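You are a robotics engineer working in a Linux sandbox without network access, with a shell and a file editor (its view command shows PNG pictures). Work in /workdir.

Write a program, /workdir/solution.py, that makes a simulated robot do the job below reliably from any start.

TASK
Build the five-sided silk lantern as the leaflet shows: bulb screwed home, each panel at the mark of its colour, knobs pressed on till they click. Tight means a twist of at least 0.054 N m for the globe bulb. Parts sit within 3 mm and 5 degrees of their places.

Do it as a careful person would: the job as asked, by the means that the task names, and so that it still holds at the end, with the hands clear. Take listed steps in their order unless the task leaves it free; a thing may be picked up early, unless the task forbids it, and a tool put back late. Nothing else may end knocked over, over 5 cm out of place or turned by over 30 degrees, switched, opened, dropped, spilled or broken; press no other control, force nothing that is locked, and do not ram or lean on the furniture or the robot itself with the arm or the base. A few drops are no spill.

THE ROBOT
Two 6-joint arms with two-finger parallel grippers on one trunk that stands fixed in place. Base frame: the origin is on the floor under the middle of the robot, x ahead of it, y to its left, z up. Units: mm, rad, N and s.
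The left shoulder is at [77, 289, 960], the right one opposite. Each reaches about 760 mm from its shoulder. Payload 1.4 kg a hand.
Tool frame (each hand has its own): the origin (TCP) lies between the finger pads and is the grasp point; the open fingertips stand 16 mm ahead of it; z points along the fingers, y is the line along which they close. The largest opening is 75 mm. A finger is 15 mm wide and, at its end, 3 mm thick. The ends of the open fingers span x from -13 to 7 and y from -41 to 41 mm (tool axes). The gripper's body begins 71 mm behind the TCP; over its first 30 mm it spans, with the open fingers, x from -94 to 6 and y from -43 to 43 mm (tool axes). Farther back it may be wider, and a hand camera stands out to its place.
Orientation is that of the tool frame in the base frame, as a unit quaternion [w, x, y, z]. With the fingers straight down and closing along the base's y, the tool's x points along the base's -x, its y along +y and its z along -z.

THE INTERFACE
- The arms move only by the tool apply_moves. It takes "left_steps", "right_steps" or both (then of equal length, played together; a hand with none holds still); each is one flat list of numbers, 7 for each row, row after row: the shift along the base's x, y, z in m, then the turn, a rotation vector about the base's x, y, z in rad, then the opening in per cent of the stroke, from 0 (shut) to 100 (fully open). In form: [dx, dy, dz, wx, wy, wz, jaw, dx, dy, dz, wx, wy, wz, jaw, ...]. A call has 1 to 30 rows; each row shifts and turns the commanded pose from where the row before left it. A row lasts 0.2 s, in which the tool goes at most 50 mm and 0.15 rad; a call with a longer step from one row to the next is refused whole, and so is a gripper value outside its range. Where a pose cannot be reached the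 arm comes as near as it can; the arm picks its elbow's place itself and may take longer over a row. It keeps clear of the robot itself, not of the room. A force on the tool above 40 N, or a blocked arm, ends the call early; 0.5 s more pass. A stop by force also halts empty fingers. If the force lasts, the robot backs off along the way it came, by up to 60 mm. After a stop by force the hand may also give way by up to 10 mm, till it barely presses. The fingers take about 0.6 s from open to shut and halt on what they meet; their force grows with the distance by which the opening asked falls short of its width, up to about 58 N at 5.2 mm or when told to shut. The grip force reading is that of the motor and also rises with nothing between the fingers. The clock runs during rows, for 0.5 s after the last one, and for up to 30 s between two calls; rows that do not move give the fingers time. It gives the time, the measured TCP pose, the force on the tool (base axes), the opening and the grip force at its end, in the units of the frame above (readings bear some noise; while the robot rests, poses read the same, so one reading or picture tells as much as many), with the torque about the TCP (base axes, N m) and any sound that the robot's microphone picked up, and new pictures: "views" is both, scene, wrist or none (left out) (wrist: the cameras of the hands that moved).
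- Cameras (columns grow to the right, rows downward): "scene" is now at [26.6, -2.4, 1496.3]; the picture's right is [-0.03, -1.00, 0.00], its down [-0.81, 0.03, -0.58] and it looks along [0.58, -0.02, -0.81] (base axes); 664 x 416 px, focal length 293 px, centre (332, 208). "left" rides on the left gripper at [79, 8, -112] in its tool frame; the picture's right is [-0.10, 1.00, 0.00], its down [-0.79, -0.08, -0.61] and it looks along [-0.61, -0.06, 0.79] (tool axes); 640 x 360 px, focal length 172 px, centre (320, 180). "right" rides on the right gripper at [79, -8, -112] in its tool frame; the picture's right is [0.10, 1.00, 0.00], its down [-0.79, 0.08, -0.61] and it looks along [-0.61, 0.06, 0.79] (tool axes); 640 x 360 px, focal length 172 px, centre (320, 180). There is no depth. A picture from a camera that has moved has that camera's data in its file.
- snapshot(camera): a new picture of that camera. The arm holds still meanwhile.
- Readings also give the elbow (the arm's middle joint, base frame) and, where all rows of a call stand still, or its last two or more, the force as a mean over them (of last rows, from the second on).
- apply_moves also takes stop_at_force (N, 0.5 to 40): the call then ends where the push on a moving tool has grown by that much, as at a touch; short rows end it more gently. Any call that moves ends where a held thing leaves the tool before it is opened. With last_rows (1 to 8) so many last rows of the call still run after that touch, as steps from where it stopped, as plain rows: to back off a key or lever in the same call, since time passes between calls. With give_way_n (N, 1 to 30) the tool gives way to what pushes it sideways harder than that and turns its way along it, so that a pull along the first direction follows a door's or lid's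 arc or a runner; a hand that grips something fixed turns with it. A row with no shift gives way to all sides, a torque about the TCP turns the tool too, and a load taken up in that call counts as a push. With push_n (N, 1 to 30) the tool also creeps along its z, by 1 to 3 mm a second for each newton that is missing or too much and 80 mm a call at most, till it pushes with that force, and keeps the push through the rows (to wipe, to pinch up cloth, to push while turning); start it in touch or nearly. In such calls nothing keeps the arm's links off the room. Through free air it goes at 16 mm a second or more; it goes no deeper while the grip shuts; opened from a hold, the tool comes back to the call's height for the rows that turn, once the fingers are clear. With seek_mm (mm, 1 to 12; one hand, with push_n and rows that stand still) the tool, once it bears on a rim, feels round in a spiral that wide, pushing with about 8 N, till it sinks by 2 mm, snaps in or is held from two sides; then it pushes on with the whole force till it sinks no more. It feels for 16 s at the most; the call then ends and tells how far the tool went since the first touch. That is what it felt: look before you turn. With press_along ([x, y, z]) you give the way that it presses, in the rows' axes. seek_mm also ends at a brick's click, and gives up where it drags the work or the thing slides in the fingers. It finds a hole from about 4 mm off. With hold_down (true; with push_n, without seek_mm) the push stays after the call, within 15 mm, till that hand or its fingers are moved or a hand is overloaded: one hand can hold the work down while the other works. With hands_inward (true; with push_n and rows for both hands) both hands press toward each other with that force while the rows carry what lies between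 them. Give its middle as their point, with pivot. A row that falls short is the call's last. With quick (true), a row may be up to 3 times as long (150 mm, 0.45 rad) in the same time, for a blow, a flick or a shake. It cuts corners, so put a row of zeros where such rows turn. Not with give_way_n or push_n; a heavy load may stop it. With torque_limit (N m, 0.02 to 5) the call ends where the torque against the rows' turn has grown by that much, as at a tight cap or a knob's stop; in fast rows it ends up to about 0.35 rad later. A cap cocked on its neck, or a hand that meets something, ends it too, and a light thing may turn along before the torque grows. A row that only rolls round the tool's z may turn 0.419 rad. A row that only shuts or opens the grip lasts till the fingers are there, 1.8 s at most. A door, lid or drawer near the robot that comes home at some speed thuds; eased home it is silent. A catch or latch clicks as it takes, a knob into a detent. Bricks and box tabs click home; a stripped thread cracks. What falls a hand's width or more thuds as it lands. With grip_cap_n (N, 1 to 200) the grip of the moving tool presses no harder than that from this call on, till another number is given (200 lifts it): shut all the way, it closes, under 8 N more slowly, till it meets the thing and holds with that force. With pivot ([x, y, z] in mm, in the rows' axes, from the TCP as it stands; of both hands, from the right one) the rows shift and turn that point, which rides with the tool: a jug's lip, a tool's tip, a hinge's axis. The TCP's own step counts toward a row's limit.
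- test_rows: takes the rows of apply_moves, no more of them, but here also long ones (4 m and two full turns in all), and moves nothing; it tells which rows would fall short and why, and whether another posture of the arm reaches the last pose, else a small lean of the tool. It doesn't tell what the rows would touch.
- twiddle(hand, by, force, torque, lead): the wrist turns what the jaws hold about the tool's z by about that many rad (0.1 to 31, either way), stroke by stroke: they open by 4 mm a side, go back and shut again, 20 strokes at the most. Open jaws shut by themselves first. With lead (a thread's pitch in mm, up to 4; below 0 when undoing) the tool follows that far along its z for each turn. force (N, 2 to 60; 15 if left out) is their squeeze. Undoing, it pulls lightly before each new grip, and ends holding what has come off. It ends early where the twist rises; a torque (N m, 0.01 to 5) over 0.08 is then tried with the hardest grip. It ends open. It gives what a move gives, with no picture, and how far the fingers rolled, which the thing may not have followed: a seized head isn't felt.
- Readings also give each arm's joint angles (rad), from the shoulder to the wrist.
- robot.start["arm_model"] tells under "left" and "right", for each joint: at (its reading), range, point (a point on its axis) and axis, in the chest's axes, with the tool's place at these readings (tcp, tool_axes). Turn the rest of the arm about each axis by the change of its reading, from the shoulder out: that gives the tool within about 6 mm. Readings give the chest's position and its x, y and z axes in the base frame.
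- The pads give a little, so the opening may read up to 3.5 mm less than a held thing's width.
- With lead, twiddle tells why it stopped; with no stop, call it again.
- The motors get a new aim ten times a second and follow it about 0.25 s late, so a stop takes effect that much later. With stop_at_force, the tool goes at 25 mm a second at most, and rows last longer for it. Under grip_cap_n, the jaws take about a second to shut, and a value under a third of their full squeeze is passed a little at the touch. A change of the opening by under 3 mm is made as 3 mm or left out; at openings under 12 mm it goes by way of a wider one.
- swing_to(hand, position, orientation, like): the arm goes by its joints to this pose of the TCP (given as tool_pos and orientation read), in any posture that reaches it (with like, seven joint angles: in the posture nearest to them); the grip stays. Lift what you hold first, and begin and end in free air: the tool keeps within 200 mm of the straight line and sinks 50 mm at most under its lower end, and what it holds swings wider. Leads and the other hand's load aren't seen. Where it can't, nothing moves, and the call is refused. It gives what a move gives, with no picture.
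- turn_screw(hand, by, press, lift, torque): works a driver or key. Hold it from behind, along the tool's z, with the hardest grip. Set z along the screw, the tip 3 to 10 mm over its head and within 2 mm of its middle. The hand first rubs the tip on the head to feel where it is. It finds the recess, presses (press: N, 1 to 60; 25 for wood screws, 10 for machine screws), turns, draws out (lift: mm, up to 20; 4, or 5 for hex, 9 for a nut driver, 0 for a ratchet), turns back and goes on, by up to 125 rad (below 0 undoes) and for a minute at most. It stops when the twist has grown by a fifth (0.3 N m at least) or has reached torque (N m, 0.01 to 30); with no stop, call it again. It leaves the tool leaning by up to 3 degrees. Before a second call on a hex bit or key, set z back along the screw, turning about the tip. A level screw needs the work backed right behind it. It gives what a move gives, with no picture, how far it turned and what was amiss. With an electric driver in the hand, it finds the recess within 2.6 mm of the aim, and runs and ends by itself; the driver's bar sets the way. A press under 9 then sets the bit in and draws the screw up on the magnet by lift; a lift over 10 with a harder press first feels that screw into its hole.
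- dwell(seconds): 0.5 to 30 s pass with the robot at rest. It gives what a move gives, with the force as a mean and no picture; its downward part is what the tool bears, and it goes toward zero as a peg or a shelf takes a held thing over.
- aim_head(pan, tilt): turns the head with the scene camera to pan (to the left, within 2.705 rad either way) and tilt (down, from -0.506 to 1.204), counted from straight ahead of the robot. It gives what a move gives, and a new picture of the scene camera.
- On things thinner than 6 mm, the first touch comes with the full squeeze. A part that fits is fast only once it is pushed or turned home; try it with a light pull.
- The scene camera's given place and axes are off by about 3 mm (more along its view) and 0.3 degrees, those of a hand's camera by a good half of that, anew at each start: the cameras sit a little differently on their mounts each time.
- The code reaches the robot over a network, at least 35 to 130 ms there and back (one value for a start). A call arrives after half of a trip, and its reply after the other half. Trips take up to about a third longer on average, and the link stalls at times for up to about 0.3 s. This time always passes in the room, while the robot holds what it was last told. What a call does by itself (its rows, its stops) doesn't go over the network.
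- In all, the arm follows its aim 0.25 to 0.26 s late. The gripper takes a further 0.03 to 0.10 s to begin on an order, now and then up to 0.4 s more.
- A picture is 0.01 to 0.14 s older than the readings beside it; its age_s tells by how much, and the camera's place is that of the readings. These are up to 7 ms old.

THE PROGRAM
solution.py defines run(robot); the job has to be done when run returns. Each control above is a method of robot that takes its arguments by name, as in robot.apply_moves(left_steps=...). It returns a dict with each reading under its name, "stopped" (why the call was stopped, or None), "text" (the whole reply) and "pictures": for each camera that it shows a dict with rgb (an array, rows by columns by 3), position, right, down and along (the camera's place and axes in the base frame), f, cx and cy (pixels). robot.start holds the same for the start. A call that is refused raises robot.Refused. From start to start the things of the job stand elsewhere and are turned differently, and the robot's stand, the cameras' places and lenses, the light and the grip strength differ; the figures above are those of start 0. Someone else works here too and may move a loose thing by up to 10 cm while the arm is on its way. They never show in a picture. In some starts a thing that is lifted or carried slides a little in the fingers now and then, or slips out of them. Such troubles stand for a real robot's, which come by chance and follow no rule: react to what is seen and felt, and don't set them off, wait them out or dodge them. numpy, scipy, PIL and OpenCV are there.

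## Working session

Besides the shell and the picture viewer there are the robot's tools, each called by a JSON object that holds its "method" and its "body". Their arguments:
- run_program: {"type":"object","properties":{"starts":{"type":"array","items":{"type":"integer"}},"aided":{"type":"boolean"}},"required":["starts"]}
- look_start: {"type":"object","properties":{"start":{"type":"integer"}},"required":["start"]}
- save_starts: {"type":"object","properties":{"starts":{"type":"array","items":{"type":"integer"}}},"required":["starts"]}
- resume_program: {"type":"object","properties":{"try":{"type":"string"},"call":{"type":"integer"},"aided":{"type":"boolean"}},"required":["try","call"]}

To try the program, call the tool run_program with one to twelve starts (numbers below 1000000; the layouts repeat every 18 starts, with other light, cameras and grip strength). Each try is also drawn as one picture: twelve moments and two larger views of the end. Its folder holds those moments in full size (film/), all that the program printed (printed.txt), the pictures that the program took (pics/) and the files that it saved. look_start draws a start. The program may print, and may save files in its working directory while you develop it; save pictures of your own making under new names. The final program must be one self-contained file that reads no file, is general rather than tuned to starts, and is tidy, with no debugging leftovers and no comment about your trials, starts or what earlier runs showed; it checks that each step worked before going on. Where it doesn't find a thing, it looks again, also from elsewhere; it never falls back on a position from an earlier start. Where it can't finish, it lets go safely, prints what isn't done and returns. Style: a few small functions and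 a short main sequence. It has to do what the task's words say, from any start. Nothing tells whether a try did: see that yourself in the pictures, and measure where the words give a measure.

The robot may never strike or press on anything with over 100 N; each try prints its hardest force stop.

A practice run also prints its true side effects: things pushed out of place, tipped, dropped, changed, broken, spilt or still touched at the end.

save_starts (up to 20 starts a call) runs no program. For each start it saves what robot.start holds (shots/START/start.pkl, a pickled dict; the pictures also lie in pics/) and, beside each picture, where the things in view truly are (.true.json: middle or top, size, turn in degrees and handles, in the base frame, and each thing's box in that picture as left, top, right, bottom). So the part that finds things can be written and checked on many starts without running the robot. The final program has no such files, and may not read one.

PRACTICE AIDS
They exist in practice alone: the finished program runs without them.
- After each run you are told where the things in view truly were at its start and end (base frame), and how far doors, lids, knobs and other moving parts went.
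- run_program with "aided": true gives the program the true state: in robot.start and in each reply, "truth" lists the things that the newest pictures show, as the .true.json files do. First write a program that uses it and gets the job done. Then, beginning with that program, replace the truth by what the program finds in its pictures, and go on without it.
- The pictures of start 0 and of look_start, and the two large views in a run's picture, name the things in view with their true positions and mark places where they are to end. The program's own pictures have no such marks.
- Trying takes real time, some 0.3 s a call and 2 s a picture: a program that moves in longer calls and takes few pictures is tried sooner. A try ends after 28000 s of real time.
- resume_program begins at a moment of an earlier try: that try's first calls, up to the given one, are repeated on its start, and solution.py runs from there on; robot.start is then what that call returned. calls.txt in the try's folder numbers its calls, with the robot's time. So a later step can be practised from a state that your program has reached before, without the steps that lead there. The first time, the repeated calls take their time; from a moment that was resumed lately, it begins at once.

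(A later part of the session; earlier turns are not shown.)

View /workdir/tmp/a.png

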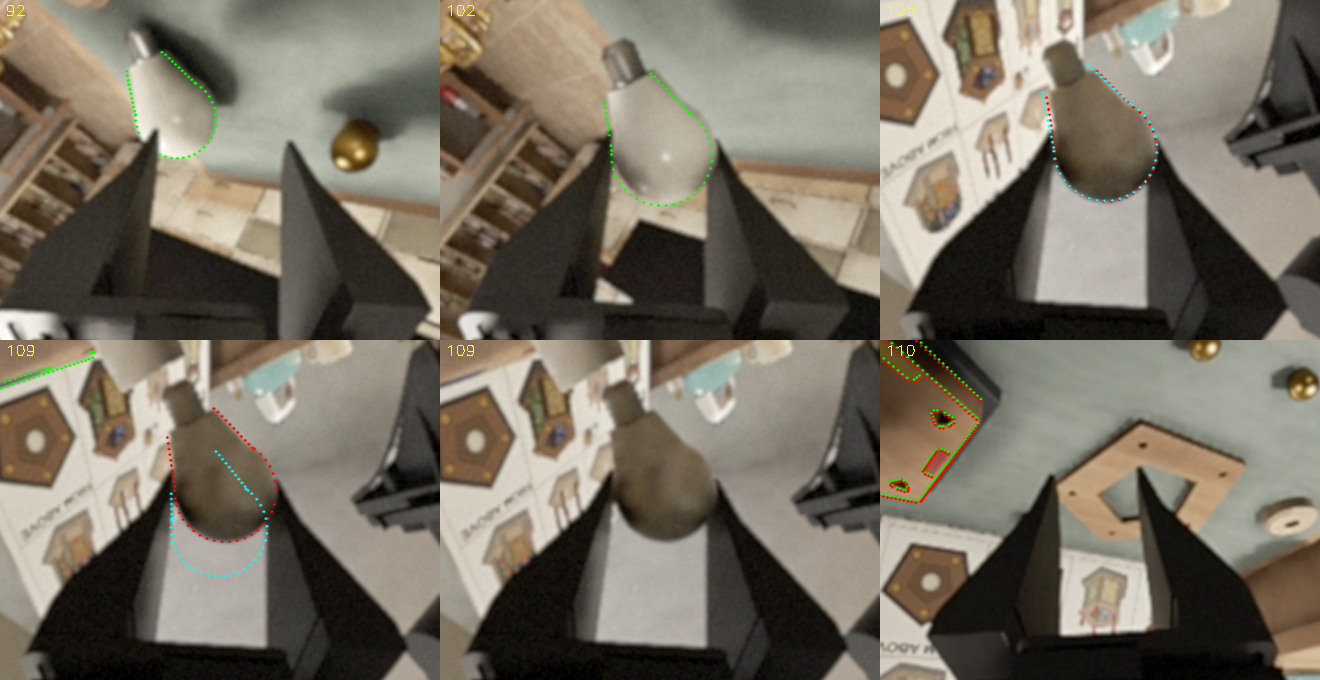

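```bash
cd /workdir; wc -l src/*.py; cat src/p1_geom.py src/p2_vision.py
```

```text
  176 src/p1_geom.py
  310 src/p2_vision.py
  119 src/p3_parts.py
  193 src/p4_arm.py
  214 src/p5_room.py
  104 src/p6_survey.py
  133 src/p7_plan.py
  299 src/p8_skills.py
  244 src/p9_job.py
 1792 total
import contextlib
import copy
import itertools
import math
from collections import namedtuple

import cv2
import numpy as np
from scipy.linalg import block_diag
from scipy.optimize import linear_sum_assignment
from scipy.sparse.csgraph import dijkstra
from scipy.spatial import ConvexHull
from scipy.spatial.transform import Rotation

# ---------------------------------------------------------------- geometry (mm, rad, 4x4 poses)

rad = math.radians
FIFTH = 2 * math.pi / 5
UP = np.array([0.0, 0.0, 1.0])


def shift(x=0.0, y=0.0, z=0.0):
    pose = np.eye(4)
    pose[:3, 3] = x, y, z
    return pose


def turn(axis, angle):
    """Turn about x, y or z (0, 1, 2); an array of angles gives an array of poses."""
    i, j = (axis + 1) % 3, (axis + 2) % 3
    pose = np.tile(np.eye(4), np.shape(angle) + (1, 1))
    pose[..., i, i] = pose[..., j, j] = np.cos(angle)
    pose[..., j, i] = np.sin(angle)
    pose[..., i, j] = -np.sin(angle)
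    return pose


def inv(pose):
    return np.linalg.inv(pose)


def place(pose, points):
    return np.asarray(points) @ np.swapaxes(pose[..., :3, :3], -1, -2) + (
        pose[..., None, :3, 3] if np.ndim(points) > 1 else pose[..., :3, 3])


def nudged(pose, twist):
    """The pose shifted by twist[:3] and turned about its own origin by twist[3:], in outer axes."""
    out = pose.copy()
    out[:3, :3] = Rotation.from_rotvec(twist[3:]).as_matrix() @ pose[:3, :3]
    out[:3, 3] += twist[:3]
    return out


def twist_to(a, b):
    return np.r_[b[:3, 3] - a[:3, 3], Rotation.from_matrix(b[:3, :3] @ a[:3, :3].T).as_rotvec()]


def near(a, b, distance, degrees):
    return np.all(np.linalg.norm(twist_to(a, b).reshape(2, 3), axis=1) < [distance, rad(degrees)])


def raised(pose, height):
    return shift(z=height) @ pose


def unit(v):
    return v / np.maximum(np.linalg.norm(v, axis=-1, keepdims=True), 1e-9)


def heading(v):
    return math.atan2(v[1], v[0])


def wrapped(angle, period=2 * math.pi):
    return (angle + period / 2) % period - period / 2


def upright(point, yaw=0.0):
    return shift(*point) @ turn(2, yaw)


def set_down(pose):
    """The pose made level, on the table."""
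    return upright((*pose[:2, 3], TABLE), heading(pose[:3, 0]))


def spins(count):
    return turn(2, 2 * math.pi * np.arange(count) / count)


def along(direction):
    """A turn that takes z to the direction by the shortest way."""
    azimuth = heading(direction)
    return turn(2, azimuth) @ turn(1, math.atan2(math.hypot(*direction[:2]), direction[2])) @ turn(2, -azimuth)


def polygon(count, radius, z=0.0):
    angles = 2 * math.pi * np.arange(count) / count
    return np.c_[radius * np.cos(angles), radius * np.sin(angles), np.full(count, z)]


def rectangle(xs, ys, z=0.0):
    return np.array([[xs[0], ys[0], z], [xs[1], ys[0], z], [xs[1], ys[1], z], [xs[0], ys[1], z]], float)


def box_corners(xs, ys, zs):
    return np.array(list(itertools.product(xs, ys, zs)), float)


# ---------------------------------------------------------------- arm kinematics

JOINTS = [0, 1, 3, 4, 5, 6]
LIMITS = np.array([[-2.58, -1.53, 0.45, -1.535, 0.04, -2.059], [3.01, 2.05, 3.05, 1.535, 3.1, 2.059]])
UPPER_ARM, FOREARM, WRIST_DROP = 264.0, (245.0, 60.0), 74.0
TOOL = turn(1, math.pi) @ shift(44.0, 0.0, 166.3)


def hand_pose(point, yaw, lean=0.0):
    """Tool pose with the fingers down and the camera behind; lean tips the fingers towards yaw."""
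    return upright(point, yaw) @ turn(1, math.pi - lean)


def hand_poses(point, yaws, leans):
    """The tool poses for all pairs of these yaws and leans, in degrees."""
    return hand_pose(point, *np.radians(list(itertools.product(yaws, leans))).T)


def shoulder(side):
    return np.array([60.0, 300.0 * side, 960.0])


def links(side, q):
    """Frames of the six joints and of the tool; side is +1 for left, and q may be an array of postures."""
    q = np.moveaxis(np.asarray(q), -1, 0)
    steps = [shift(*shoulder(side)) @ turn(2, -side * q[0]),
             shift(x=20) @ turn(1, q[1]),
             shift(z=UPPER_ARM) @ turn(1, q[2] - math.pi / 2),
             shift(FOREARM[0], 0, FOREARM[1]) @ turn(1, q[3] - math.pi / 2),
             shift(z=-WRIST_DROP) @ turn(0, side * (q[4] - math.pi / 2)),
             turn(2, side * q[5]), TOOL]
    return list(itertools.accumulate(steps, np.matmul))


def forward(side, q):
    return links(side, q)[-1]


def jacobian(side, q):
    *frames, tool = links(side, q)
    axes = [f[:3, k] * s for f, k, s in zip(frames, (2, 1, 1, 1, 0, 2), (-side, 1, 1, 1, side, side))]
    return np.array([np.r_[np.cross(a, tool[:3, 3] - f[:3, 3]), a] for a, f in zip(axes, frames)]).T


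def inverse(side, pose):
    """Joint angles for a tool pose (or an array of them); the arm is stretched where it is too far."""
    wrist = pose @ inv(TOOL)
    x, y, z = np.moveaxis(wrist[..., :3, 3] - shoulder(side), -1, 0)
    azimuth = np.arctan2(y, x)
    m = turn(2, -azimuth) @ wrist
    pitch = np.arctan2(m[..., 0, 2], m[..., 2, 2])
    out, up = np.hypot(x, y) - 20 + WRIST_DROP * np.sin(pitch), z + WRIST_DROP * np.cos(pitch)
    fore = math.hypot(*FOREARM)
    bend = np.arccos(np.clip((out ** 2 + up ** 2 - UPPER_ARM ** 2 - fore ** 2) / (2 * UPPER_ARM * fore), -1, 1))
    q2 = np.arctan2(out, up) - np.arctan2(fore * np.sin(bend), UPPER_ARM + fore * np.cos(bend))
    q3 = bend + heading(FOREARM)
    return np.stack([-side * azimuth, q2, q3, pitch + math.pi - q2 - q3,
                     math.pi / 2 - side * np.arcsin(np.clip(m[..., 1, 2], -1, 1)),
                     side * np.arctan2(m[..., 1, 0], m[..., 1, 1])], -1)


def leeway(q):
    """How far the posture is from the nearest joint limit."""
    return np.minimum(q - LIMITS[0], LIMITS[1] - q).min(-1)


# ---------------------------------------------------------------- pictures

# Hue and its spread (degrees), then the ranges of saturation and brightness, all from log(RGB).
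MATERIALS = {
    "wood": (61, 11, 0.27, 1.1, 3.7, 9.0),
    "walnut": (50, 13, 0.3, 1.4, 2.4, 4.3),
    "brass": (74, 10, 0.75, 9.0, 2.8, 9.0),
    "gold": (71, 12, 0.23, 9.0, 2.6, 9.0),
    "white": (0, 999, -1.0, 0.26, 4.85, 9.0),
    "ivory": (65, 18, -1.0, 0.36, 3.9, 9.0),
    "any": (0, 999, -1.0, 9.0, 0.0, 9.0),
    "black": (0, 999, -1.0, 1.2, 0.0, 4.45),
    "red": (30, 11, 0.6, 9.0, 2.6, 9.0),
    "yellow": (82, 8, 0.6, 9.0, 3.3, 9.0),
    "green": (135, 22, 0.3, 9.0, 2.6, 9.0),
    "blue": (255, 18, 0.35, 9.0, 2.4, 9.0),
    "purple": (303, 18, 0.35, 9.0, 2.4, 9.0),
}
COLOURS = ("red", "yellow", "green", "blue", "purple")
BLENDS = {"silk": dict.fromkeys(COLOURS, 1.0), "glass": {"white": 1.0, "ivory": 0.45},
          "pine": {"wood": 1.0, "walnut": 0.6}, "polish": {"brass": 1.0, "gold": 0.6}}
LAYER = {name: k for k, name in enumerate([*MATERIALS, *BLENDS])}


def within(value, low, high, soft):
    return np.clip(np.minimum(value - low, high - value) / soft + 0.5, 0, 1)


def tones(rgb):
    r, g, b = np.moveaxis(np.log(rgb + 8), -1, 0)
    warm, sunny = r - g, (r + g - 2 * b) / math.sqrt(3)
    return np.degrees(np.arctan2(sunny, warm)), np.hypot(warm, sunny), (r + g + b) / 3


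class Picture:
    """A camera picture with its pose and, for each material, a map of how much a pixel looks like it."""

    def __init__(self, data):
        self.rgb = np.asarray(data["rgb"], np.float32)
        self.focal, self.centre = data["f"], np.array([data["cx"], data["cy"]]) - 0.5
        self.pose = shift(*data["position"])
        self.pose[:3, :3] = Rotation.from_matrix(np.c_[data["right"], data["down"], data["along"]]).as_matrix()
        hue, saturation, brightness = tones(cv2.GaussianBlur(self.rgb, (0, 0), 0.5))
        maps = [np.exp(-0.5 * (wrapped(hue - h, 360) / spread) ** 2) * within(saturation, s0, s1, 0.16)
                * within(brightness, b0, b1, 0.8) for h, spread, s0, s1, b0, b1 in MATERIALS.values()]
        maps += [np.max([share * maps[LAYER[name]] for name, share in blend.items()], 0) for blend in BLENDS.values()]
        self.maps = np.array(maps, np.float32)
        self.maps[:, [0, -1]] = self.maps[:, :, [0, -1]] = 0

    @property
    def eye(self):
        return self.pose[:3, 3]

    def pixels(self, points):
        local = (points - self.eye) @ self.pose[:3, :3]
        return local[..., :2] / np.maximum(local[..., 2:], 1.0) * self.focal + self.centre

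    def on_level(self, pixel, z):
        ray = self.pose[:3, :3] @ np.r_[(pixel - self.centre) / self.focal, 1.0]
        return self.eye + ray * (z - self.eye[2]) / ray[2]

    def contains(self, pixels):
        return np.all((pixels > 3) & (pixels < np.array(self.rgb.shape[1::-1]) - 4), -1)

    def likeness(self, layer, pixels):
        height, width = self.maps.shape[1:]
        u, v = np.moveaxis(pixels + 0.5, -1, 0)
        return self.maps[layer, v.clip(0, height - 1).astype(int), u.clip(0, width - 1).astype(int)]

    def outward(self, points, tangents):
        """Pixels of edge points, and the edges' normals there, pointing away from the material."""
        pixels = self.pixels(points)
        along = unit(self.pixels(points + 0.1 * tangents) - pixels)
        return pixels, np.stack([-along[..., 1], along[..., 0]], -1)

    def find_edges(self, pixels, normals, layers, reach):
        """Offsets along the normals to the nearest steps out of each material, their quality, and how well they are lit."""
        steps = np.arange(-reach - 2, reach + 2.01, 0.5)
        line = pixels[:, None] + steps[:, None] * normals[:, None]
        beside = (normals[:, ::-1] * [0.7, -0.7])[:, None]
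        profile = sum(cv2.remap(self.rgb, (line + k * beside).astype(np.float32), None, cv2.INTER_CUBIC,
                                borderMode=cv2.BORDER_REPLICATE) for k in (-1, 0, 1)) / 3
        like = self.likeness(layers[:, None], line)
        slope = np.linalg.norm(profile[:, 2:] - profile[:, :-2], axis=2)
        before, peak, after = slope[:, 1:-3], slope[:, 2:-2], slope[:, 3:-1]
        quality = ((peak >= before) & (peak >= after) & (peak > 5)) * peak / (peak + 15) \
            * like[:, :-6] * (1.25 - like[:, 6:]) * np.exp(-0.5 * (steps[3:-3] / reach) ** 2)
        rows, best = np.arange(len(pixels)), quality.argmax(1)
        a, b, c = before[rows, best], peak[rows, best], after[rows, best]
        offsets = steps[3:-3][best] + 0.25 * (a - c) / np.minimum(a - 2 * b + c, -1e-6)
        return offsets, quality[rows, best], np.interp(profile.max((1, 2)), (25, 50), (0.15, 1))


# ---------------------------------------------------------------- shapes, and fitting them to pictures

def hidden(points, eye, solids):
    """Which points have a convex solid between them and the eye."""
    mask = np.zeros(len(points), bool)
    for planes in solids:
        start = points @ planes[:, :3].T + planes[:, 3]
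        rate = (eye - points) @ planes[:, :3].T
        cross = -start / np.where(np.abs(rate) < 1e-9, 1e-9, rate)
        enter = np.where(rate <= -1e-9, cross, 0).max(1)
        mask |= np.maximum(enter, 0) < np.where(rate > -1e-9, cross, 1).min(1)
    return mask


class Shape:
    """The edges that a thing shows, each with its material on the left, and the convex bodies that it is made of.

    A plain thing is of one material throughout, so that only its silhouette shows."""

    def __init__(self, plain=False):
        self.plain, self.edges, self.cones, self.balls, self.bodies, self.corners = plain, [], [], [], [], []

    def face(self, corners, material, step=3.0, cut_out=False, sides=None):
        """A flat face, counter-clockwise from outside; cut_out makes it a patch within that material."""
        corners = np.asarray(corners, float)
        normal = unit(np.cross(corners - corners.mean(0), np.roll(corners, -1, 0) - corners.mean(0)).sum(0))
        for k in range(len(corners)) if sides is None else sides:
            a, b = corners[k], corners[(k + 1) % len(corners)]
            for part in np.linspace(0, 1, max(1, round(np.linalg.norm(b - a) / step)) + 2)[1:-1]:
                self.edges.append([*(a + part * (b - a)), *unit(a - b if cut_out else b - a), LAYER[material],
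                                   self.plain, *normal])
        return self

    def prism(self, outline, height, material, step=3.0):
        low, high = np.asarray(outline, float), np.asarray(outline) + height * UP
        for k in range(len(low)):
            self.face([low[k - 1], low[k], high[k], high[k - 1]], material, step)
        return self.face(high, material, step).face(low[::-1], material, step).body(np.r_[low, high])

    def rim(self, z, radius, material, count=24):
        """The lower end of a cylinder's wall."""
        for x, y, _ in polygon(count, 1.0):
            self.edges.append([radius * x, radius * y, z, -y, x, 0, LAYER[material], self.plain, x, y, 0])
        return self

    def cone(self, low, high, material, step=3.0):
        """A wall turned about z, between two (height, radius) pairs."""
        slope = (high[1] - low[1]) / (high[0] - low[0])
        for z, r in np.linspace(low, high, round((high[0] - low[0]) / step) + 3)[1:-1]:
            self.cones.append([z, r, slope, LAYER[material]])
        return self.turned(low, high)

    def ball(self, z, radius, material):
        self.balls.append((z * UP, radius, LAYER[material]))
        return self.turned(*[(z + radius * math.sin(a), radius * math.cos(a)) for a in np.linspace(-1.3, 1.3, 5)])

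    def turned(self, *profile):
        return self.body(np.vstack([polygon(10, r, z) for z, r in profile]))

    def body(self, corners):
        self.bodies.append(np.unique(ConvexHull(corners).equations.round(5), axis=0))
        self.corners.extend(corners)
        return self

    def solids(self, pose, grow=0.0):
        """The bodies, each as its bounding planes."""
        back = inv(pose)
        return [planes @ back - [0, 0, 0, grow] for planes in self.bodies]

    def distance(self, pose, points):
        """How far the points are from the bodies at the least."""
        local = place(inv(pose), points)
        found = np.maximum(local - np.max(self.corners, 0), np.min(self.corners, 0) - local).max(-1)
        near = found < 70
        found[near] = np.maximum(found[near], np.min(
            [(local[near] @ planes[:, :3].T + planes[:, 3]).max(-1) for planes in self.bodies], 0))
        return found

    def filling(self):
        """Points about a finger's width apart that fill the bodies."""
        ticks = [np.linspace(a, b, int((b - a) / 14) + 2) for a, b in zip(np.min(self.corners, 0), np.max(self.corners, 0))]
        points = box_corners(*ticks)
        return np.r_[points[self.distance(np.eye(4), points) < 4], self.corners[::3]]

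    def outline(self, pose, eye, others=()):
        """Points, tangents and materials of the edges that can be seen from the eye."""
        local = place(inv(pose), eye)
        edges, parts = np.reshape(self.edges, (-1, 11)), [np.zeros((0, 7))]
        edges = edges[(unit(local - edges[:, :3]) * edges[:, 8:]).sum(1) > 0.1 * (1 - edges[:, 7]), :8]
        z, r, slope, layer = np.reshape(self.cones, (-1, 4)).T
        cosine = (r + slope * (local[2] - z)) / math.hypot(*local[:2])
        for angle in heading(local) + np.arccos(cosine.clip(-1, 1)) * [[-1], [1]]:
            normals = np.c_[np.cos(angle), np.sin(angle), -slope]
            points = np.c_[r[:, None] * normals[:, :2], z]
            parts.append(np.c_[points, unit(np.cross(local - points, normals)), layer][np.abs(cosine) < 1])
        for centre, radius, layer in self.balls:
            sine = min(radius / np.linalg.norm(local - centre), 1.0)
            normals = polygon(round(9 * radius ** 0.5), math.sqrt(1 - sine ** 2), sine) @ along(local - centre)[:3, :3].T
            points = centre + radius * normals
            parts.append(np.c_[points, unit(np.cross(local - points, normals)), np.full(len(points), layer)])
        found = np.r_[edges, np.insert(np.vstack(parts), 7, self.plain, 1)]
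        points, tangents = place(pose, found[:, :3]), found[:, 3:6] @ pose[:3, :3].T
        behind = points + 200 * found[:, 7:] * unit(points - eye)
        seen = ~hidden(behind, eye, self.solids(pose, -0.2)) & ~hidden(points, eye, others)
        return points[seen], tangents[seen], found[seen, 6].astype(int)


class Group:
    """Shapes that are fast to each other, each given with its pose in the group's frame."""

    def __init__(self, *members):
        self.members = list(members)

    def solids(self, pose, grow=0.0):
        return [solid for shape, at in self.members for solid in shape.solids(pose @ at, grow)]

    def distance(self, pose, points):
        return np.min([shape.distance(pose @ at, points) for shape, at in self.members], 0)

    def outline(self, pose, eye, others=()):
        solids = [shape.solids(pose @ at, -0.3) for shape, at in self.members]
        parts = [shape.outline(pose @ at, eye, sum(solids[:k] + solids[k + 1:], list(others)))
                 for k, (shape, at) in enumerate(self.members)]
        return tuple(map(np.concatenate, zip(*parts)))


def scores(picture, outline, origin, twists, gaps):
    """How well an outline parts its materials from the rest, when nudged by each twist; gaps are in pixels."""
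    points, tangents, layers = (values[::len(outline[0]) // 100 + 1] for values in outline)
    points = points + twists[:, None, :3] + np.cross(twists[:, None, 3:], points - origin)
    pixels, normals = picture.outward(points, tangents)
    normals *= np.resize(gaps, len(layers))[:, None]
    parted = picture.likeness(layers, pixels - normals) - picture.likeness(layers, pixels + normals)
    return parted.sum(1) / max(len(layers), 8)


def narrow(picture, others, shape, expected, covariance, random):
    """Draw poses from the covariance, and then ever closer round those that suit the picture best."""
    root, mean, scatter = np.linalg.cholesky(covariance), np.zeros(6), 1.3 * np.eye(6)
    outline = shape.outline(expected, picture.eye, others)
    size = picture.focal / np.linalg.norm(picture.eye - expected[:3, 3])
    for widest in np.clip(size * np.array([9, 7, 5, 3, 2]), 2.5, 16):
        draws = mean + random.normal(size=(800, 6)) @ scatter.T
        merit = scores(picture, outline, expected[:3, 3], draws @ root.T, np.geomspace(2, widest, 3))
        best = draws[np.argsort(0.003 * (draws ** 2).sum(1) - merit)[:20]]
        mean, scatter = best[:8].mean(0), np.linalg.cholesky(np.cov(best.T) + 0.1 * scatter @ scatter.T)
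    return nudged(expected, root @ best[0])


def locate(picture, others, shape, expected, covariance, enough=0.85, tries=6):
    """The best of some fits that start from the expected pose and from different searches."""
    random, task = np.random.default_rng(0), (picture, others, shape, expected, covariance)
    fits = [Fit(*task, reaches=(8, 6, 4, 3, 2, 1.5))]
    while len(fits) <= tries and not any(fit.share > enough for fit in fits):
        fits.append(Fit(*task, narrow(*task, random)))
    return max(fits, key=lambda fit: fit.count * fit.share)


def scan(picture, shape, cells, step, others=(), allowed=None):
    """The poses that suit the picture best, one for each cell: a pose that is shifted over a square of 100 mm."""
    ticks = np.arange(-50, 50, step)
    twists = np.c_[box_corners(ticks, ticks, [0]), np.zeros((len(ticks) ** 2, 3))]
    found = []
    for cell in cells:
        free = twists[allowed(cell, twists[:, :3])] if allowed else twists
        if len(free):
            merit = scores(picture, shape.outline(cell, picture.eye, others), cell[:3, 3], free, (1.5, 0.4 * step))
            found.append((merit.max(), nudged(cell, free[merit.argmax()])))
    return [pose for _, pose in sorted(found, key=lambda pair: -pair[0])]


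def spread(sigmas, about=np.eye(4), thing=None):
    """Covariance of a thing's twist from standard deviations (mm and degrees) along and about a frame's axes."""
    root = np.kron(np.eye(2), about[:3, :3]) * np.r_[sigmas[:3], np.radians(sigmas[3:])]
    if thing is not None:
        root[:3] += np.cross(root[3:].T, thing[:3, 3] - about[:3, 3]).T
    return root @ root.T


class Fit:
    """A shape's pose fitted to the edges in a picture, held near an expected pose; other solids may hide it in part.

    Glare and blur make all edges seem to lie a little in or out, which is a seventh unknown (in pixels)."""
    EDGE_NOISE, EDGE_BIAS = 0.5, 0.3

    def __init__(self, picture, others, shape, expected, covariance, start=None, reaches=(5, 4, 3, 2, 1.5)):
        self.pose = expected if start is None else start
        prior = np.linalg.inv(block_diag(covariance, self.EDGE_BIAS ** 2))
        for reach in reaches:
            rows, gaps, quality, light = self.measure(picture, others, shape, reach)
            step, off = np.zeros(7), np.r_[twist_to(self.pose, expected), 0]
            for _ in range(5):
                misfit = gaps - rows @ step
                weights = (quality > 0.08) / (1 + (misfit / (0.3 * reach)) ** 2) ** 2 / self.EDGE_NOISE ** 2
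                information = rows.T * weights @ rows + prior
                step = np.linalg.solve(information, rows.T @ (weights * gaps) + prior @ off)
            self.pose = nudged(self.pose, step[:6])
        self.covariance = np.linalg.inv(information)[:6, :6]
        self.information = np.linalg.inv(self.covariance) - prior[:6, :6]
        agree = (quality > 0.08) & (np.abs(misfit) < 0.6)
        self.count, self.share = agree.sum(), agree.sum() / max(np.maximum(light, agree).sum(), 14)
        self.good = self.share > (0.33 if self.count > 80 else 0.4)

    def measure(self, picture, others, shape, reach):
        points, tangents, layers = shape.outline(self.pose, picture.eye, others)
        pixels, normals = picture.outward(points, tangents)
        keep = picture.contains(pixels)
        if not keep.any():
            return np.zeros((0, 7)), *np.zeros((3, 0))
        points, pixels, normals = points[keep], pixels[keep], normals[keep]
        depth = (points - picture.eye) @ picture.pose[:3, 2]
        pull = np.c_[normals * picture.focal, -((pixels - picture.centre) * normals).sum(1)] / depth[:, None]
        pull = pull @ picture.pose[:3, :3].T
        rows = np.c_[pull, np.cross(points - self.pose[:3, 3], pull), np.ones(len(pull))]
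        return (rows, *picture.find_edges(pixels, normals, layers[keep], reach))
```

```bash
cd /workdir; cat src/p3_parts.py src/p4_arm.py
```

```text
# ---------------------------------------------------------------- the parts (origins on their undersides)

TABLE, DECK, SOCKET_TOP, HOLE_RADIUS = 740.0, 34.2, 60.0, 72.2
POST_HEIGHT, PIN_LENGTH, TENON_LENGTH = 111.7, 18.2, 14.0
PANEL_HEIGHT, RING_HEIGHT, GLOBE_HEIGHT, KNOB_HEIGHT = 110.0, 10.0, 44.5, 10.4
BULB_CAUGHT, BULB_HOME = 51.5, 46.0
KEY = np.array([[-5.4, -6.3, 0], [1.0, -6.3, 0], [8.35, 0, 0], [1.0, 6.3, 0], [-5.4, 6.3, 0]])


def corner(k):
    return turn(2, k * FIFTH) @ shift(HOLE_RADIUS, 0, DECK)


def side(k):
    """Frame in the middle between posts k and k + 1, with x along the side."""
    return turn(2, (k + 0.5) * FIFTH) @ shift(HOLE_RADIUS * math.cos(FIFTH / 2), 0, DECK) @ turn(2, math.pi / 2)


def base_shape():
    shape = Shape().face(polygon(5, 95.06, DECK), "wood")
    for k in range(5):
        shape.face([*polygon(5, 95.06, 16.3)[[k - 1, k]], DECK * UP + polygon(5, 95.06)[k]], "pine", sides=[0])
        shape.face(place(side(k), rectangle((-16, 16), (-16.6, -7.2))), "wood", cut_out=True, sides=(1, 2, 3))
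        shape.face(place(corner(k), KEY), "wood", cut_out=True)
    shape.body(np.r_[polygon(5, 95.06), polygon(5, 95.06, DECK)]).body(np.r_[polygon(5, 106), polygon(5, 106, 16)])
    return shape.turned((DECK, 18.5), (SOCKET_TOP + 1, 16))


def post_shape():
    shape, tip = Shape().cone((0, 11.3), (POST_HEIGHT, 11.3), "walnut", 4).rim(0, 11.3, "walnut", 56), POST_HEIGHT + PIN_LENGTH - 2.9
    shape.cone((POST_HEIGHT, 2.9), (tip, 2.9), "brass", 2).rim(POST_HEIGHT, 2.9, "brass", 16).ball(tip, 2.9, "brass")
    for groove, lip in itertools.product((-126, 126), (-1, 1)):
        strip = [[11.3, 0, 0], [11.3, lip, 0], [11.3, lip, POST_HEIGHT], [11.3, 0, POST_HEIGHT]]
        shape.face(place(turn(2, rad(groove + 12.8 * lip)), strip[::lip]), "walnut", 8, sides=[3])
    return shape.turned((-TENON_LENGTH, 6), (0, 6))


def ring_shape():
    shape = Shape()
    for hole in polygon(5, HOLE_RADIUS, RING_HEIGHT):
        shape.face(polygon(8, 3.9) + hole, "wood", cut_out=True)
    shape.plain = True
    for k in range(5):
        shape.prism(np.r_[polygon(5, 93.0)[[k - 1, k]], polygon(5, 50.2)[[k, k - 1]]], RING_HEIGHT, "pine")
    return shape


def bulb_shape(material):
    shape = Shape(plain=True).ball(GLOBE_HEIGHT, 20.5, material).cone((12.9, 9.8), (35, 17.8), material, 2.5)
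    return shape.rim(12.9, 9.8, material).turned((1.3, 6.65), (12.9, 6.65))


def panel_rack_shape():
    shape = Shape().prism(rectangle((-46, 46), (-95.7, 95.7)), 23, "pine")
    for y, end in itertools.product(range(-72, 73, 36), spins(2)):
        shape.face(place(end, rectangle((36, 46), (y - 3, y + 3), 23)), "pine", cut_out=True, sides=(0, 2))
        shape.face(place(end, [[46, y - 3, 6], [46, y + 3, 6], [46, y + 3, 23], [46, y - 3, 23]]), "pine", cut_out=True, sides=(0, 1, 3))
    return shape


def gripper_shape(opening):
    """The fingers and the body of a hand, in the tool frame."""
    shape = Shape().body(box_corners((-96, 10), (-50, 50), (-200, -68)))
    for sign in (-1, 1):
        sections = [box_corners((back, 7), sign * (opening / 2 + np.array(faces)), [z])
                    for z, back, faces in ((17, -9, (1, 3)), (-10, -26, (2, 9)), (-70, -94, (6, 26)))]
        shape.body(np.vstack(sections[:2])).body(np.vstack(sections[1:]))
    return shape


def finger_edges():
    """The outline of the open fingers as the hand's camera sees them."""
    edge = np.array([[-37.5, 37.5, -30.6], [-8.55, 37.5, 11.4], [6, 41.35, 12.4], [6, 43.95, -6.6], [6, 55.9, -36.6]])
    return Shape().face(edge[::-1], "black", 2, sides=(0, 1, 3)).face(edge * [1, -1, 1], "black", 2, sides=(0, 2, 3))


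def furniture_shape():
    """What stands round the work place, from the front left corner of the table's green top."""
    shape = Shape().body(box_corners((135, 700), (17, 600), (0, 122))).body(box_corners((290, 700), (60, 600), (0, 270)))
    return shape.body(box_corners((360, 700), (-495, -1500), (0, 270))).body(box_corners((0, 360), (-960, -1500), (0, 110)))


BASE, POST, RING, BULB = base_shape(), post_shape(), ring_shape(), bulb_shape("glass")
BARE_BULB = bulb_shape("any").cone((1.3, 6.65), (12, 6.65), "any", 2).rim(1.3, 6.65, "any")
HOLDER = Shape(plain=True).prism(polygon(20, 25), 15, "gold", 9)
KNOB = Shape(plain=True).ball(KNOB_HEIGHT, 9.9, "polish").cone((0, 6.5), (7, 9.25), "polish", 1.5).rim(0, 6.5, "polish")
PANELS = {colour: Shape(plain=True).prism(rectangle((-37, 37), (-2, 2)), PANEL_HEIGHT, colour, 4)
          for colour in (*COLOURS, "silk")}
LEAFLET = Shape().face([[0, 0, 0], [0, -425, 0], [155, -425, 260], [155, 0, 260]], "white", 6)
LEAFLET_STAND = Shape().body([[x, y, z] for y in (5, -430) for x, z in ((-5, 0), (145, 265), (300, 0), (300, 265))])
TABLE_TOP = Shape().face(rectangle((0, 330), (-700, 0)), "wood", 6, cut_out=True, sides=(2, 3))
TABLE_TOP.face(rectangle((327, 400), (-640, -502)), "white", 2, sides=(2, 3))
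POST_RACK = Shape().prism(rectangle((-27.5, 27.5), (-115, 115)), 30, "pine")
PANEL_RACK = panel_rack_shape()
LANTERN = Shape().body(np.r_[polygon(5, 112), polygon(5, 100, DECK + POST_HEIGHT + RING_HEIGHT + 2 * KNOB_HEIGHT)])
POST_BORES = [shift(0, 45 * k, 18) @ turn(2, math.pi) for k in range(2, -3, -1)]
PANEL_SLOTS = [shift(0, 36 * k, 6) for k in range(2, -3, -1)]
LYING_BULB = shift(z=5.5) @ turn(1, rad(70.5))

# How a sort of part is handled: tool poses in its frame; turns that leave it the same; the opening before the grip,
# the width in it and the squeeze; how far it is lifted; the height over its seat at which it starts to go in; the tip
# that goes in first; and how far off in the fingers the hand's own camera and the other hand's may find it, where they
# can tell (mm and degrees in the tool's axes).
Kind = namedtuple("Kind", "grasps turns opening width squeeze lift entry tip slip side_slip", defaults=(None, None))
BASES = Kind(hand_poses((0, 0, 55), range(0, 360, 12), range(0, 31, 10)), spins(1), 56, 31.5, 200, 0, 0, 0)
BULBS = Kind(np.array([grasp @ turn(2, rad(roll)) @ shift(z=-6) for roll in (0, -15, 15, -30, 30)
                       for grasp in hand_poses((0, 0, GLOBE_HEIGHT), [0], range(-100, 101, 10))]),
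             spins(24), 54, 38.3, 25, 50, 8.5, 0.0, (2.5, 1.5, 1.0, 2, 4, 2), (2, 1, 2, 1, 12, 1))
POSTS = Kind(hand_poses((0, 0, 100), range(0, 360, 6), range(0, 41, 10)),
             spins(1), 36, 21.6, 200, 50, TENON_LENGTH, -TENON_LENGTH, (2.5, 0.6, 0.2, 0.3, 4, 1), (4, 0.5, 4, 0.3, 4, 1))
SILKS = Kind(np.concatenate([hand_poses((x, 0, 92), [0], range(-10, 51, 10)) for x in (0, -10, 10)]),
             spins(2), 20, 3.0, 200, 100, POST_HEIGHT, 0.0, None, (5, 0.4, 5, 0.2, 4, 0.3))
RINGS = Kind(np.array([side(0) @ shift(z=-DECK + 2 + 6 * abs(pose[2, 0])) @ pose @ shift(z=-16)
                       for pose in hand_poses((0, 0, 0), (0, 180), range(-20, 31, 10))]),
             spins(5), 54, 33.6, 200, 40, PIN_LENGTH, 0.0, (2.5, 1.5, 2.5, 2, 6, 1.5))
KNOBS = Kind(hand_poses((0, 0, KNOB_HEIGHT), [0], range(-30, 41, 10)) @ shift(z=-10.5),
             spins(24), 34, 17.5, 200, 40, PIN_LENGTH - RING_HEIGHT, 0.0, (1.5, 0.6, 0.2, 0.2, 0.2, 0.1))


# ---------------------------------------------------------------- the arms

STIFFNESS = np.array([80, 80, 70, 12, 12, 10]) * 1e3
SLACK = np.array([[-7, -23, -19, -10, -9, -10], [7, 23, 12, 10, 9, 10]]) * 1e-3
BACKLASH = 2.2e-3
OFFSET_DOUBT = np.r_[np.radians([1.5, 2.0, 2.0, 3.0, 2.5, 2.5]), 5.0, 5.0, 4.0]
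GRAIN = np.repeat([0.1, rad(0.01)], 3)
STROKE = 75.0


class Setback(Exception):
    """A step did not work out; if that is because a thing was not found at its place, this names it."""

    def __init__(self, text, astray=None):
        super().__init__(text)
        self.astray = astray


class Arm:
    """An arm, steered by joint angles; what its camera sees corrects the offsets of its joint readings."""

    def __init__(self, robot, name):
        self.robot, self.name, self.side = robot, name, 1 if name == "left" else -1
        self.offsets, self.drift, self.owed = np.zeros(9), OFFSET_DOUBT ** 2, np.zeros(6)
        self.other = self.q = self.held = self.hold = self.planned_hold = self.hold_doubt = self.way_out = None
        self.read(robot.start)
        self.aim, self.push, self.jaw, self.adrift, self.clicked = self.q, 0.0, STROKE, True, False
        self.mount = inv(self.pose) @ Picture(robot.start["pictures"][name]).pose

    def call(self, control, **arguments):
        """Use a control and read both arms afresh, as even the one that rests creeps."""
        try:
            reply = getattr(self.robot, control)(**arguments)
        except self.robot.Refused as refusal:
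            raise Setback("a call was refused: %s" % refusal)
        self.read(reply)
        self.other.read(reply)
        self.clicked |= any(sound in str(reply.get("heard")) for sound in ("snap", "click"))

    def read(self, reply):
        value = {key[len(self.name) + 1:]: v for key, v in reply.items() if key.startswith(self.name)}
        q = np.array(value["joint angles"])[JOINTS]
        q += np.linalg.pinv(jacobian(self.side, q)[:3]) @ (value["tool_pos"] - forward(self.side, q)[:3, 3])
        if self.q is not None:
            q[0] = np.clip(self.q[0], q[0] - BACKLASH, q[0] + BACKLASH)
            moved = np.minimum(np.abs(q - self.q), 0.5)
            self.drift += np.r_[0.01 * moved + 0.0007 * (moved.max() > 0.002), np.full(3, 2.0 * moved.max())] ** 2
        self.q, self.opening, self.reply, self.picture = q, value["opening"], reply, None
        self.force, self.twist = np.array(value.get("mean force", value["wrist_force"])), value["wrist_torque"][2]
        self.correct(0.0)

    def correct(self, change):
        self.offsets = self.offsets + change
        if self.held:
            self.held.pose = self.pose @ self.hold

    @property
    def pose(self):
        return shift(*self.offsets[6:]) @ forward(self.side, self.q + self.offsets[:6])

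    @property
    def grips(self):
        """Whether the opening is that of the part that should be in the fingers."""
        return abs(self.opening - self.held.kind.width) < min(3.0, self.held.kind.width / 2)

    def posture(self, pose):
        return inverse(self.side, shift(*-self.offsets[6:]) @ pose) - self.offsets[:6]

    def play(self, aims, jaw=None, rest=1, **options):
        """Send postures as rows, split where they are too far apart, and then some rows of rest."""
        self.jaw = min(self.jaw if jaw is None else jaw, STROKE)
        aims = [self.aim, *np.clip(aims, LIMITS[0], LIMITS[1])]
        aims += aims[-1:] * rest
        twists = self.rounded(np.vstack([self.steps(a, b) for a, b in zip(aims, aims[1:])]))
        rows = np.c_[twists * [1e-3, 1e-3, 1e-3, 1, 1, 1], np.full(len(twists), self.jaw / STROKE * 100)]
        self.aim = aims[-1]
        for first in range(0, len(rows), 30):
            steps = {self.name + "_steps": np.ravel(rows[first:first + 30]).tolist()}
            self.call("apply_moves", **steps, **options)
            if self.reply["stopped"] or "out of reach" in self.reply["text"]:
                for arm in (self, self.other):
                    arm.aim, arm.push, arm.adrift = arm.q, 0.0, True
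                raise Setback("the %s arm was stopped: %s" % (self.name, self.reply["stopped"] or "out of reach"))

    def steps(self, a, b):
        for count in itertools.count(1):
            poses = forward(self.side, np.linspace(a, b, count + 1))
            twists = np.array([twist_to(*pair) for pair in zip(poses, poses[1:])])
            if np.all(np.linalg.norm(twists.reshape(-1, 2, 3), axis=2) < [48, 0.14]):
                return twists

    def rounded(self, twists):
        """The robot rounds each row; carry what that loses on to the next one, or the commanded pose would wander."""
        exact = np.cumsum([self.owed, *twists], 0)
        sent = (exact / GRAIN).round() * GRAIN
        self.owed = exact[-1] - sent[-1]
        return np.diff(sent, axis=0)

    def anchor(self):
        """If the commanded pose is not known, as after a stop, command the arm afresh to where it is."""
        if self.adrift:
            self.aim, self.push, pose = self.q, 0.0, forward(self.side, self.q)
            x, y, z, w = Rotation.from_matrix(pose[:3, :3]).as_quat()
            with contextlib.suppress(Setback):
                self.call("swing_to", hand=self.name, position=pose[:3, 3].tolist(), orientation=[w, x, y, z],
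                          like=np.insert(self.q, 2, 0.0).tolist())
                self.adrift = False

    def follow(self, postures, push=0.0, **options):
        """Pass through the postures, leading each joint by its friction, and bearing down with a push (N)."""
        give = -jacobian(self.side, self.q)[2] / STIFFNESS
        aims, lead, last = [], np.clip(self.aim - self.q - self.push * give, *(1.3 * SLACK)), self.q
        for q, force in zip(postures, np.linspace(self.push, push, 4)[1:].tolist() + [push] * len(postures)):
            step = q - last
            least = SLACK * np.interp(np.abs(step), (0.003, 0.015), (0.55, 0.9))
            lead = np.where(step > 3e-4, np.maximum(lead, least[1]), np.where(step < -3e-4, np.minimum(lead, least[0]), lead))
            aims.append(q + lead + force * give)
            last = q
        aims[-1], self.push = last + lead + push * give, push
        self.play(aims, **options)

    def glide(self, goal, step=15.0, **options):
        """Move the tool along a straight line."""
        start = self.pose
        twist = twist_to(start, goal)
        count = int(max(np.linalg.norm(twist[:3]), 250 * np.linalg.norm(twist[3:])) / step) + 1
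        self.follow([self.posture(nudged(start, twist * (k + 1) / count)) for k in range(count)], **options)

    def aside(self, twists, point):
        """Postures that shift a point sideways and turn it about the vertical, with the light joints alone."""
        joints = [0, 3, 4, 5]
        weights = np.array([1, 1, 0.1, 15, 15, 60])
        postures = np.tile(self.q, (len(twists), 1))
        postures[:, joints] += np.linalg.lstsq((self.sway(point)[:, joints].T * weights).T, (twists * weights).T, None)[0].T
        return postures

    def settle(self, goal, within=0.7, tip=np.zeros(3), tries=4, by_dip=False):
        """Repeat small sideways corrections until a point that rides with the tool is over its goal, or would dip onto it."""
        for _ in range(tries):
            miss, arc = twist_to(self.pose @ shift(*tip), goal @ shift(*tip)), self.sway(place(self.pose, tip))[:, 1]
            miss -= miss[2] * (arc / arc[2] if by_dip else np.eye(6)[2])
            if np.linalg.norm(miss[:2]) < within and abs(miss[5]) < 0.015 * within:
                return
            self.follow(self.aside(miss[None], place(self.pose, tip)))

    def dip(self, depth):
        """Lower or raise the tool by the shoulder alone; friction keeps the other joints just where they are."""
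        goal, aim, self.push = self.pose[2, 3] - depth, self.q + 0.3 * (self.aim - self.q), 0.0
        aim[1] = self.q[1] + (0.02 if depth > 0 else -0.014)
        for _ in range(3):
            aim[1] += (goal - self.pose[2, 3]) / jacobian(self.side, self.q)[2, 1]
            self.play(np.linspace(self.aim, aim, 4)[1:])
            if (self.pose[2, 3] - goal) * np.sign(depth) < 1.5 or self.force[2] * np.sign(depth) > 3.5:
                return

    def stir(self, goal, tip, radius, yaw, push):
        """Bear down lightly and move the tip round its goal in widening loops, so that it finds its hole."""
        phase = np.linspace(0, 1, 28)
        size = np.abs(np.sin(math.pi * phase ** 1.5)) ** 0.7
        loops = np.c_[radius * np.sin(22 * phase), radius * np.sin(17 * phase + 1), np.zeros((28, 3)), yaw * np.sin(13 * phase)]
        miss = twist_to(self.pose @ shift(*tip), goal @ shift(*tip)) * [1, 1, 0, 0, 0, 1]
        self.follow(self.aside(miss + size[:, None] * loops, place(self.pose, tip)), push)

    def bear(self, push):
        self.follow([self.q] * 4, push, rest=2)

    def grip(self, opening, **options):
        self.play([self.aim], jaw=opening, rest=4, **options)

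    def withdraw(self):
        """Leave a tight place by the way that was noted on going in."""
        way_out, self.way_out = self.way_out, None
        if way_out is not None:
            self.glide(way_out, 12)

    def look(self):
        self.picture = self.picture or Picture(self.robot.snapshot(camera=self.name)["pictures"][self.name])
        self.picture.pose = self.pose @ self.mount
        return self.picture

    def calibrate(self):
        """Learn just how the camera sits on the hand, from where it sees the open fingers."""
        picture = self.look()
        fit = locate(picture, (), finger_edges(), self.pose, spread((1.5, 1.5, 1.5, 0.12, 0.12, 0.12), picture.pose, self.pose), 0.7)
        if fit.share > 0.35:
            self.mount = inv(fit.pose) @ picture.pose

    def sway(self, point):
        """How a change of the offsets moves a frame at this point that rides with the tool."""
        rates = np.c_[jacobian(self.side, self.q + self.offsets[:6]), np.eye(6, 3)]
        return np.r_[rates[:3] + np.cross(rates[3:].T, point - self.pose[:3, 3]).T, rates[3:]]
```

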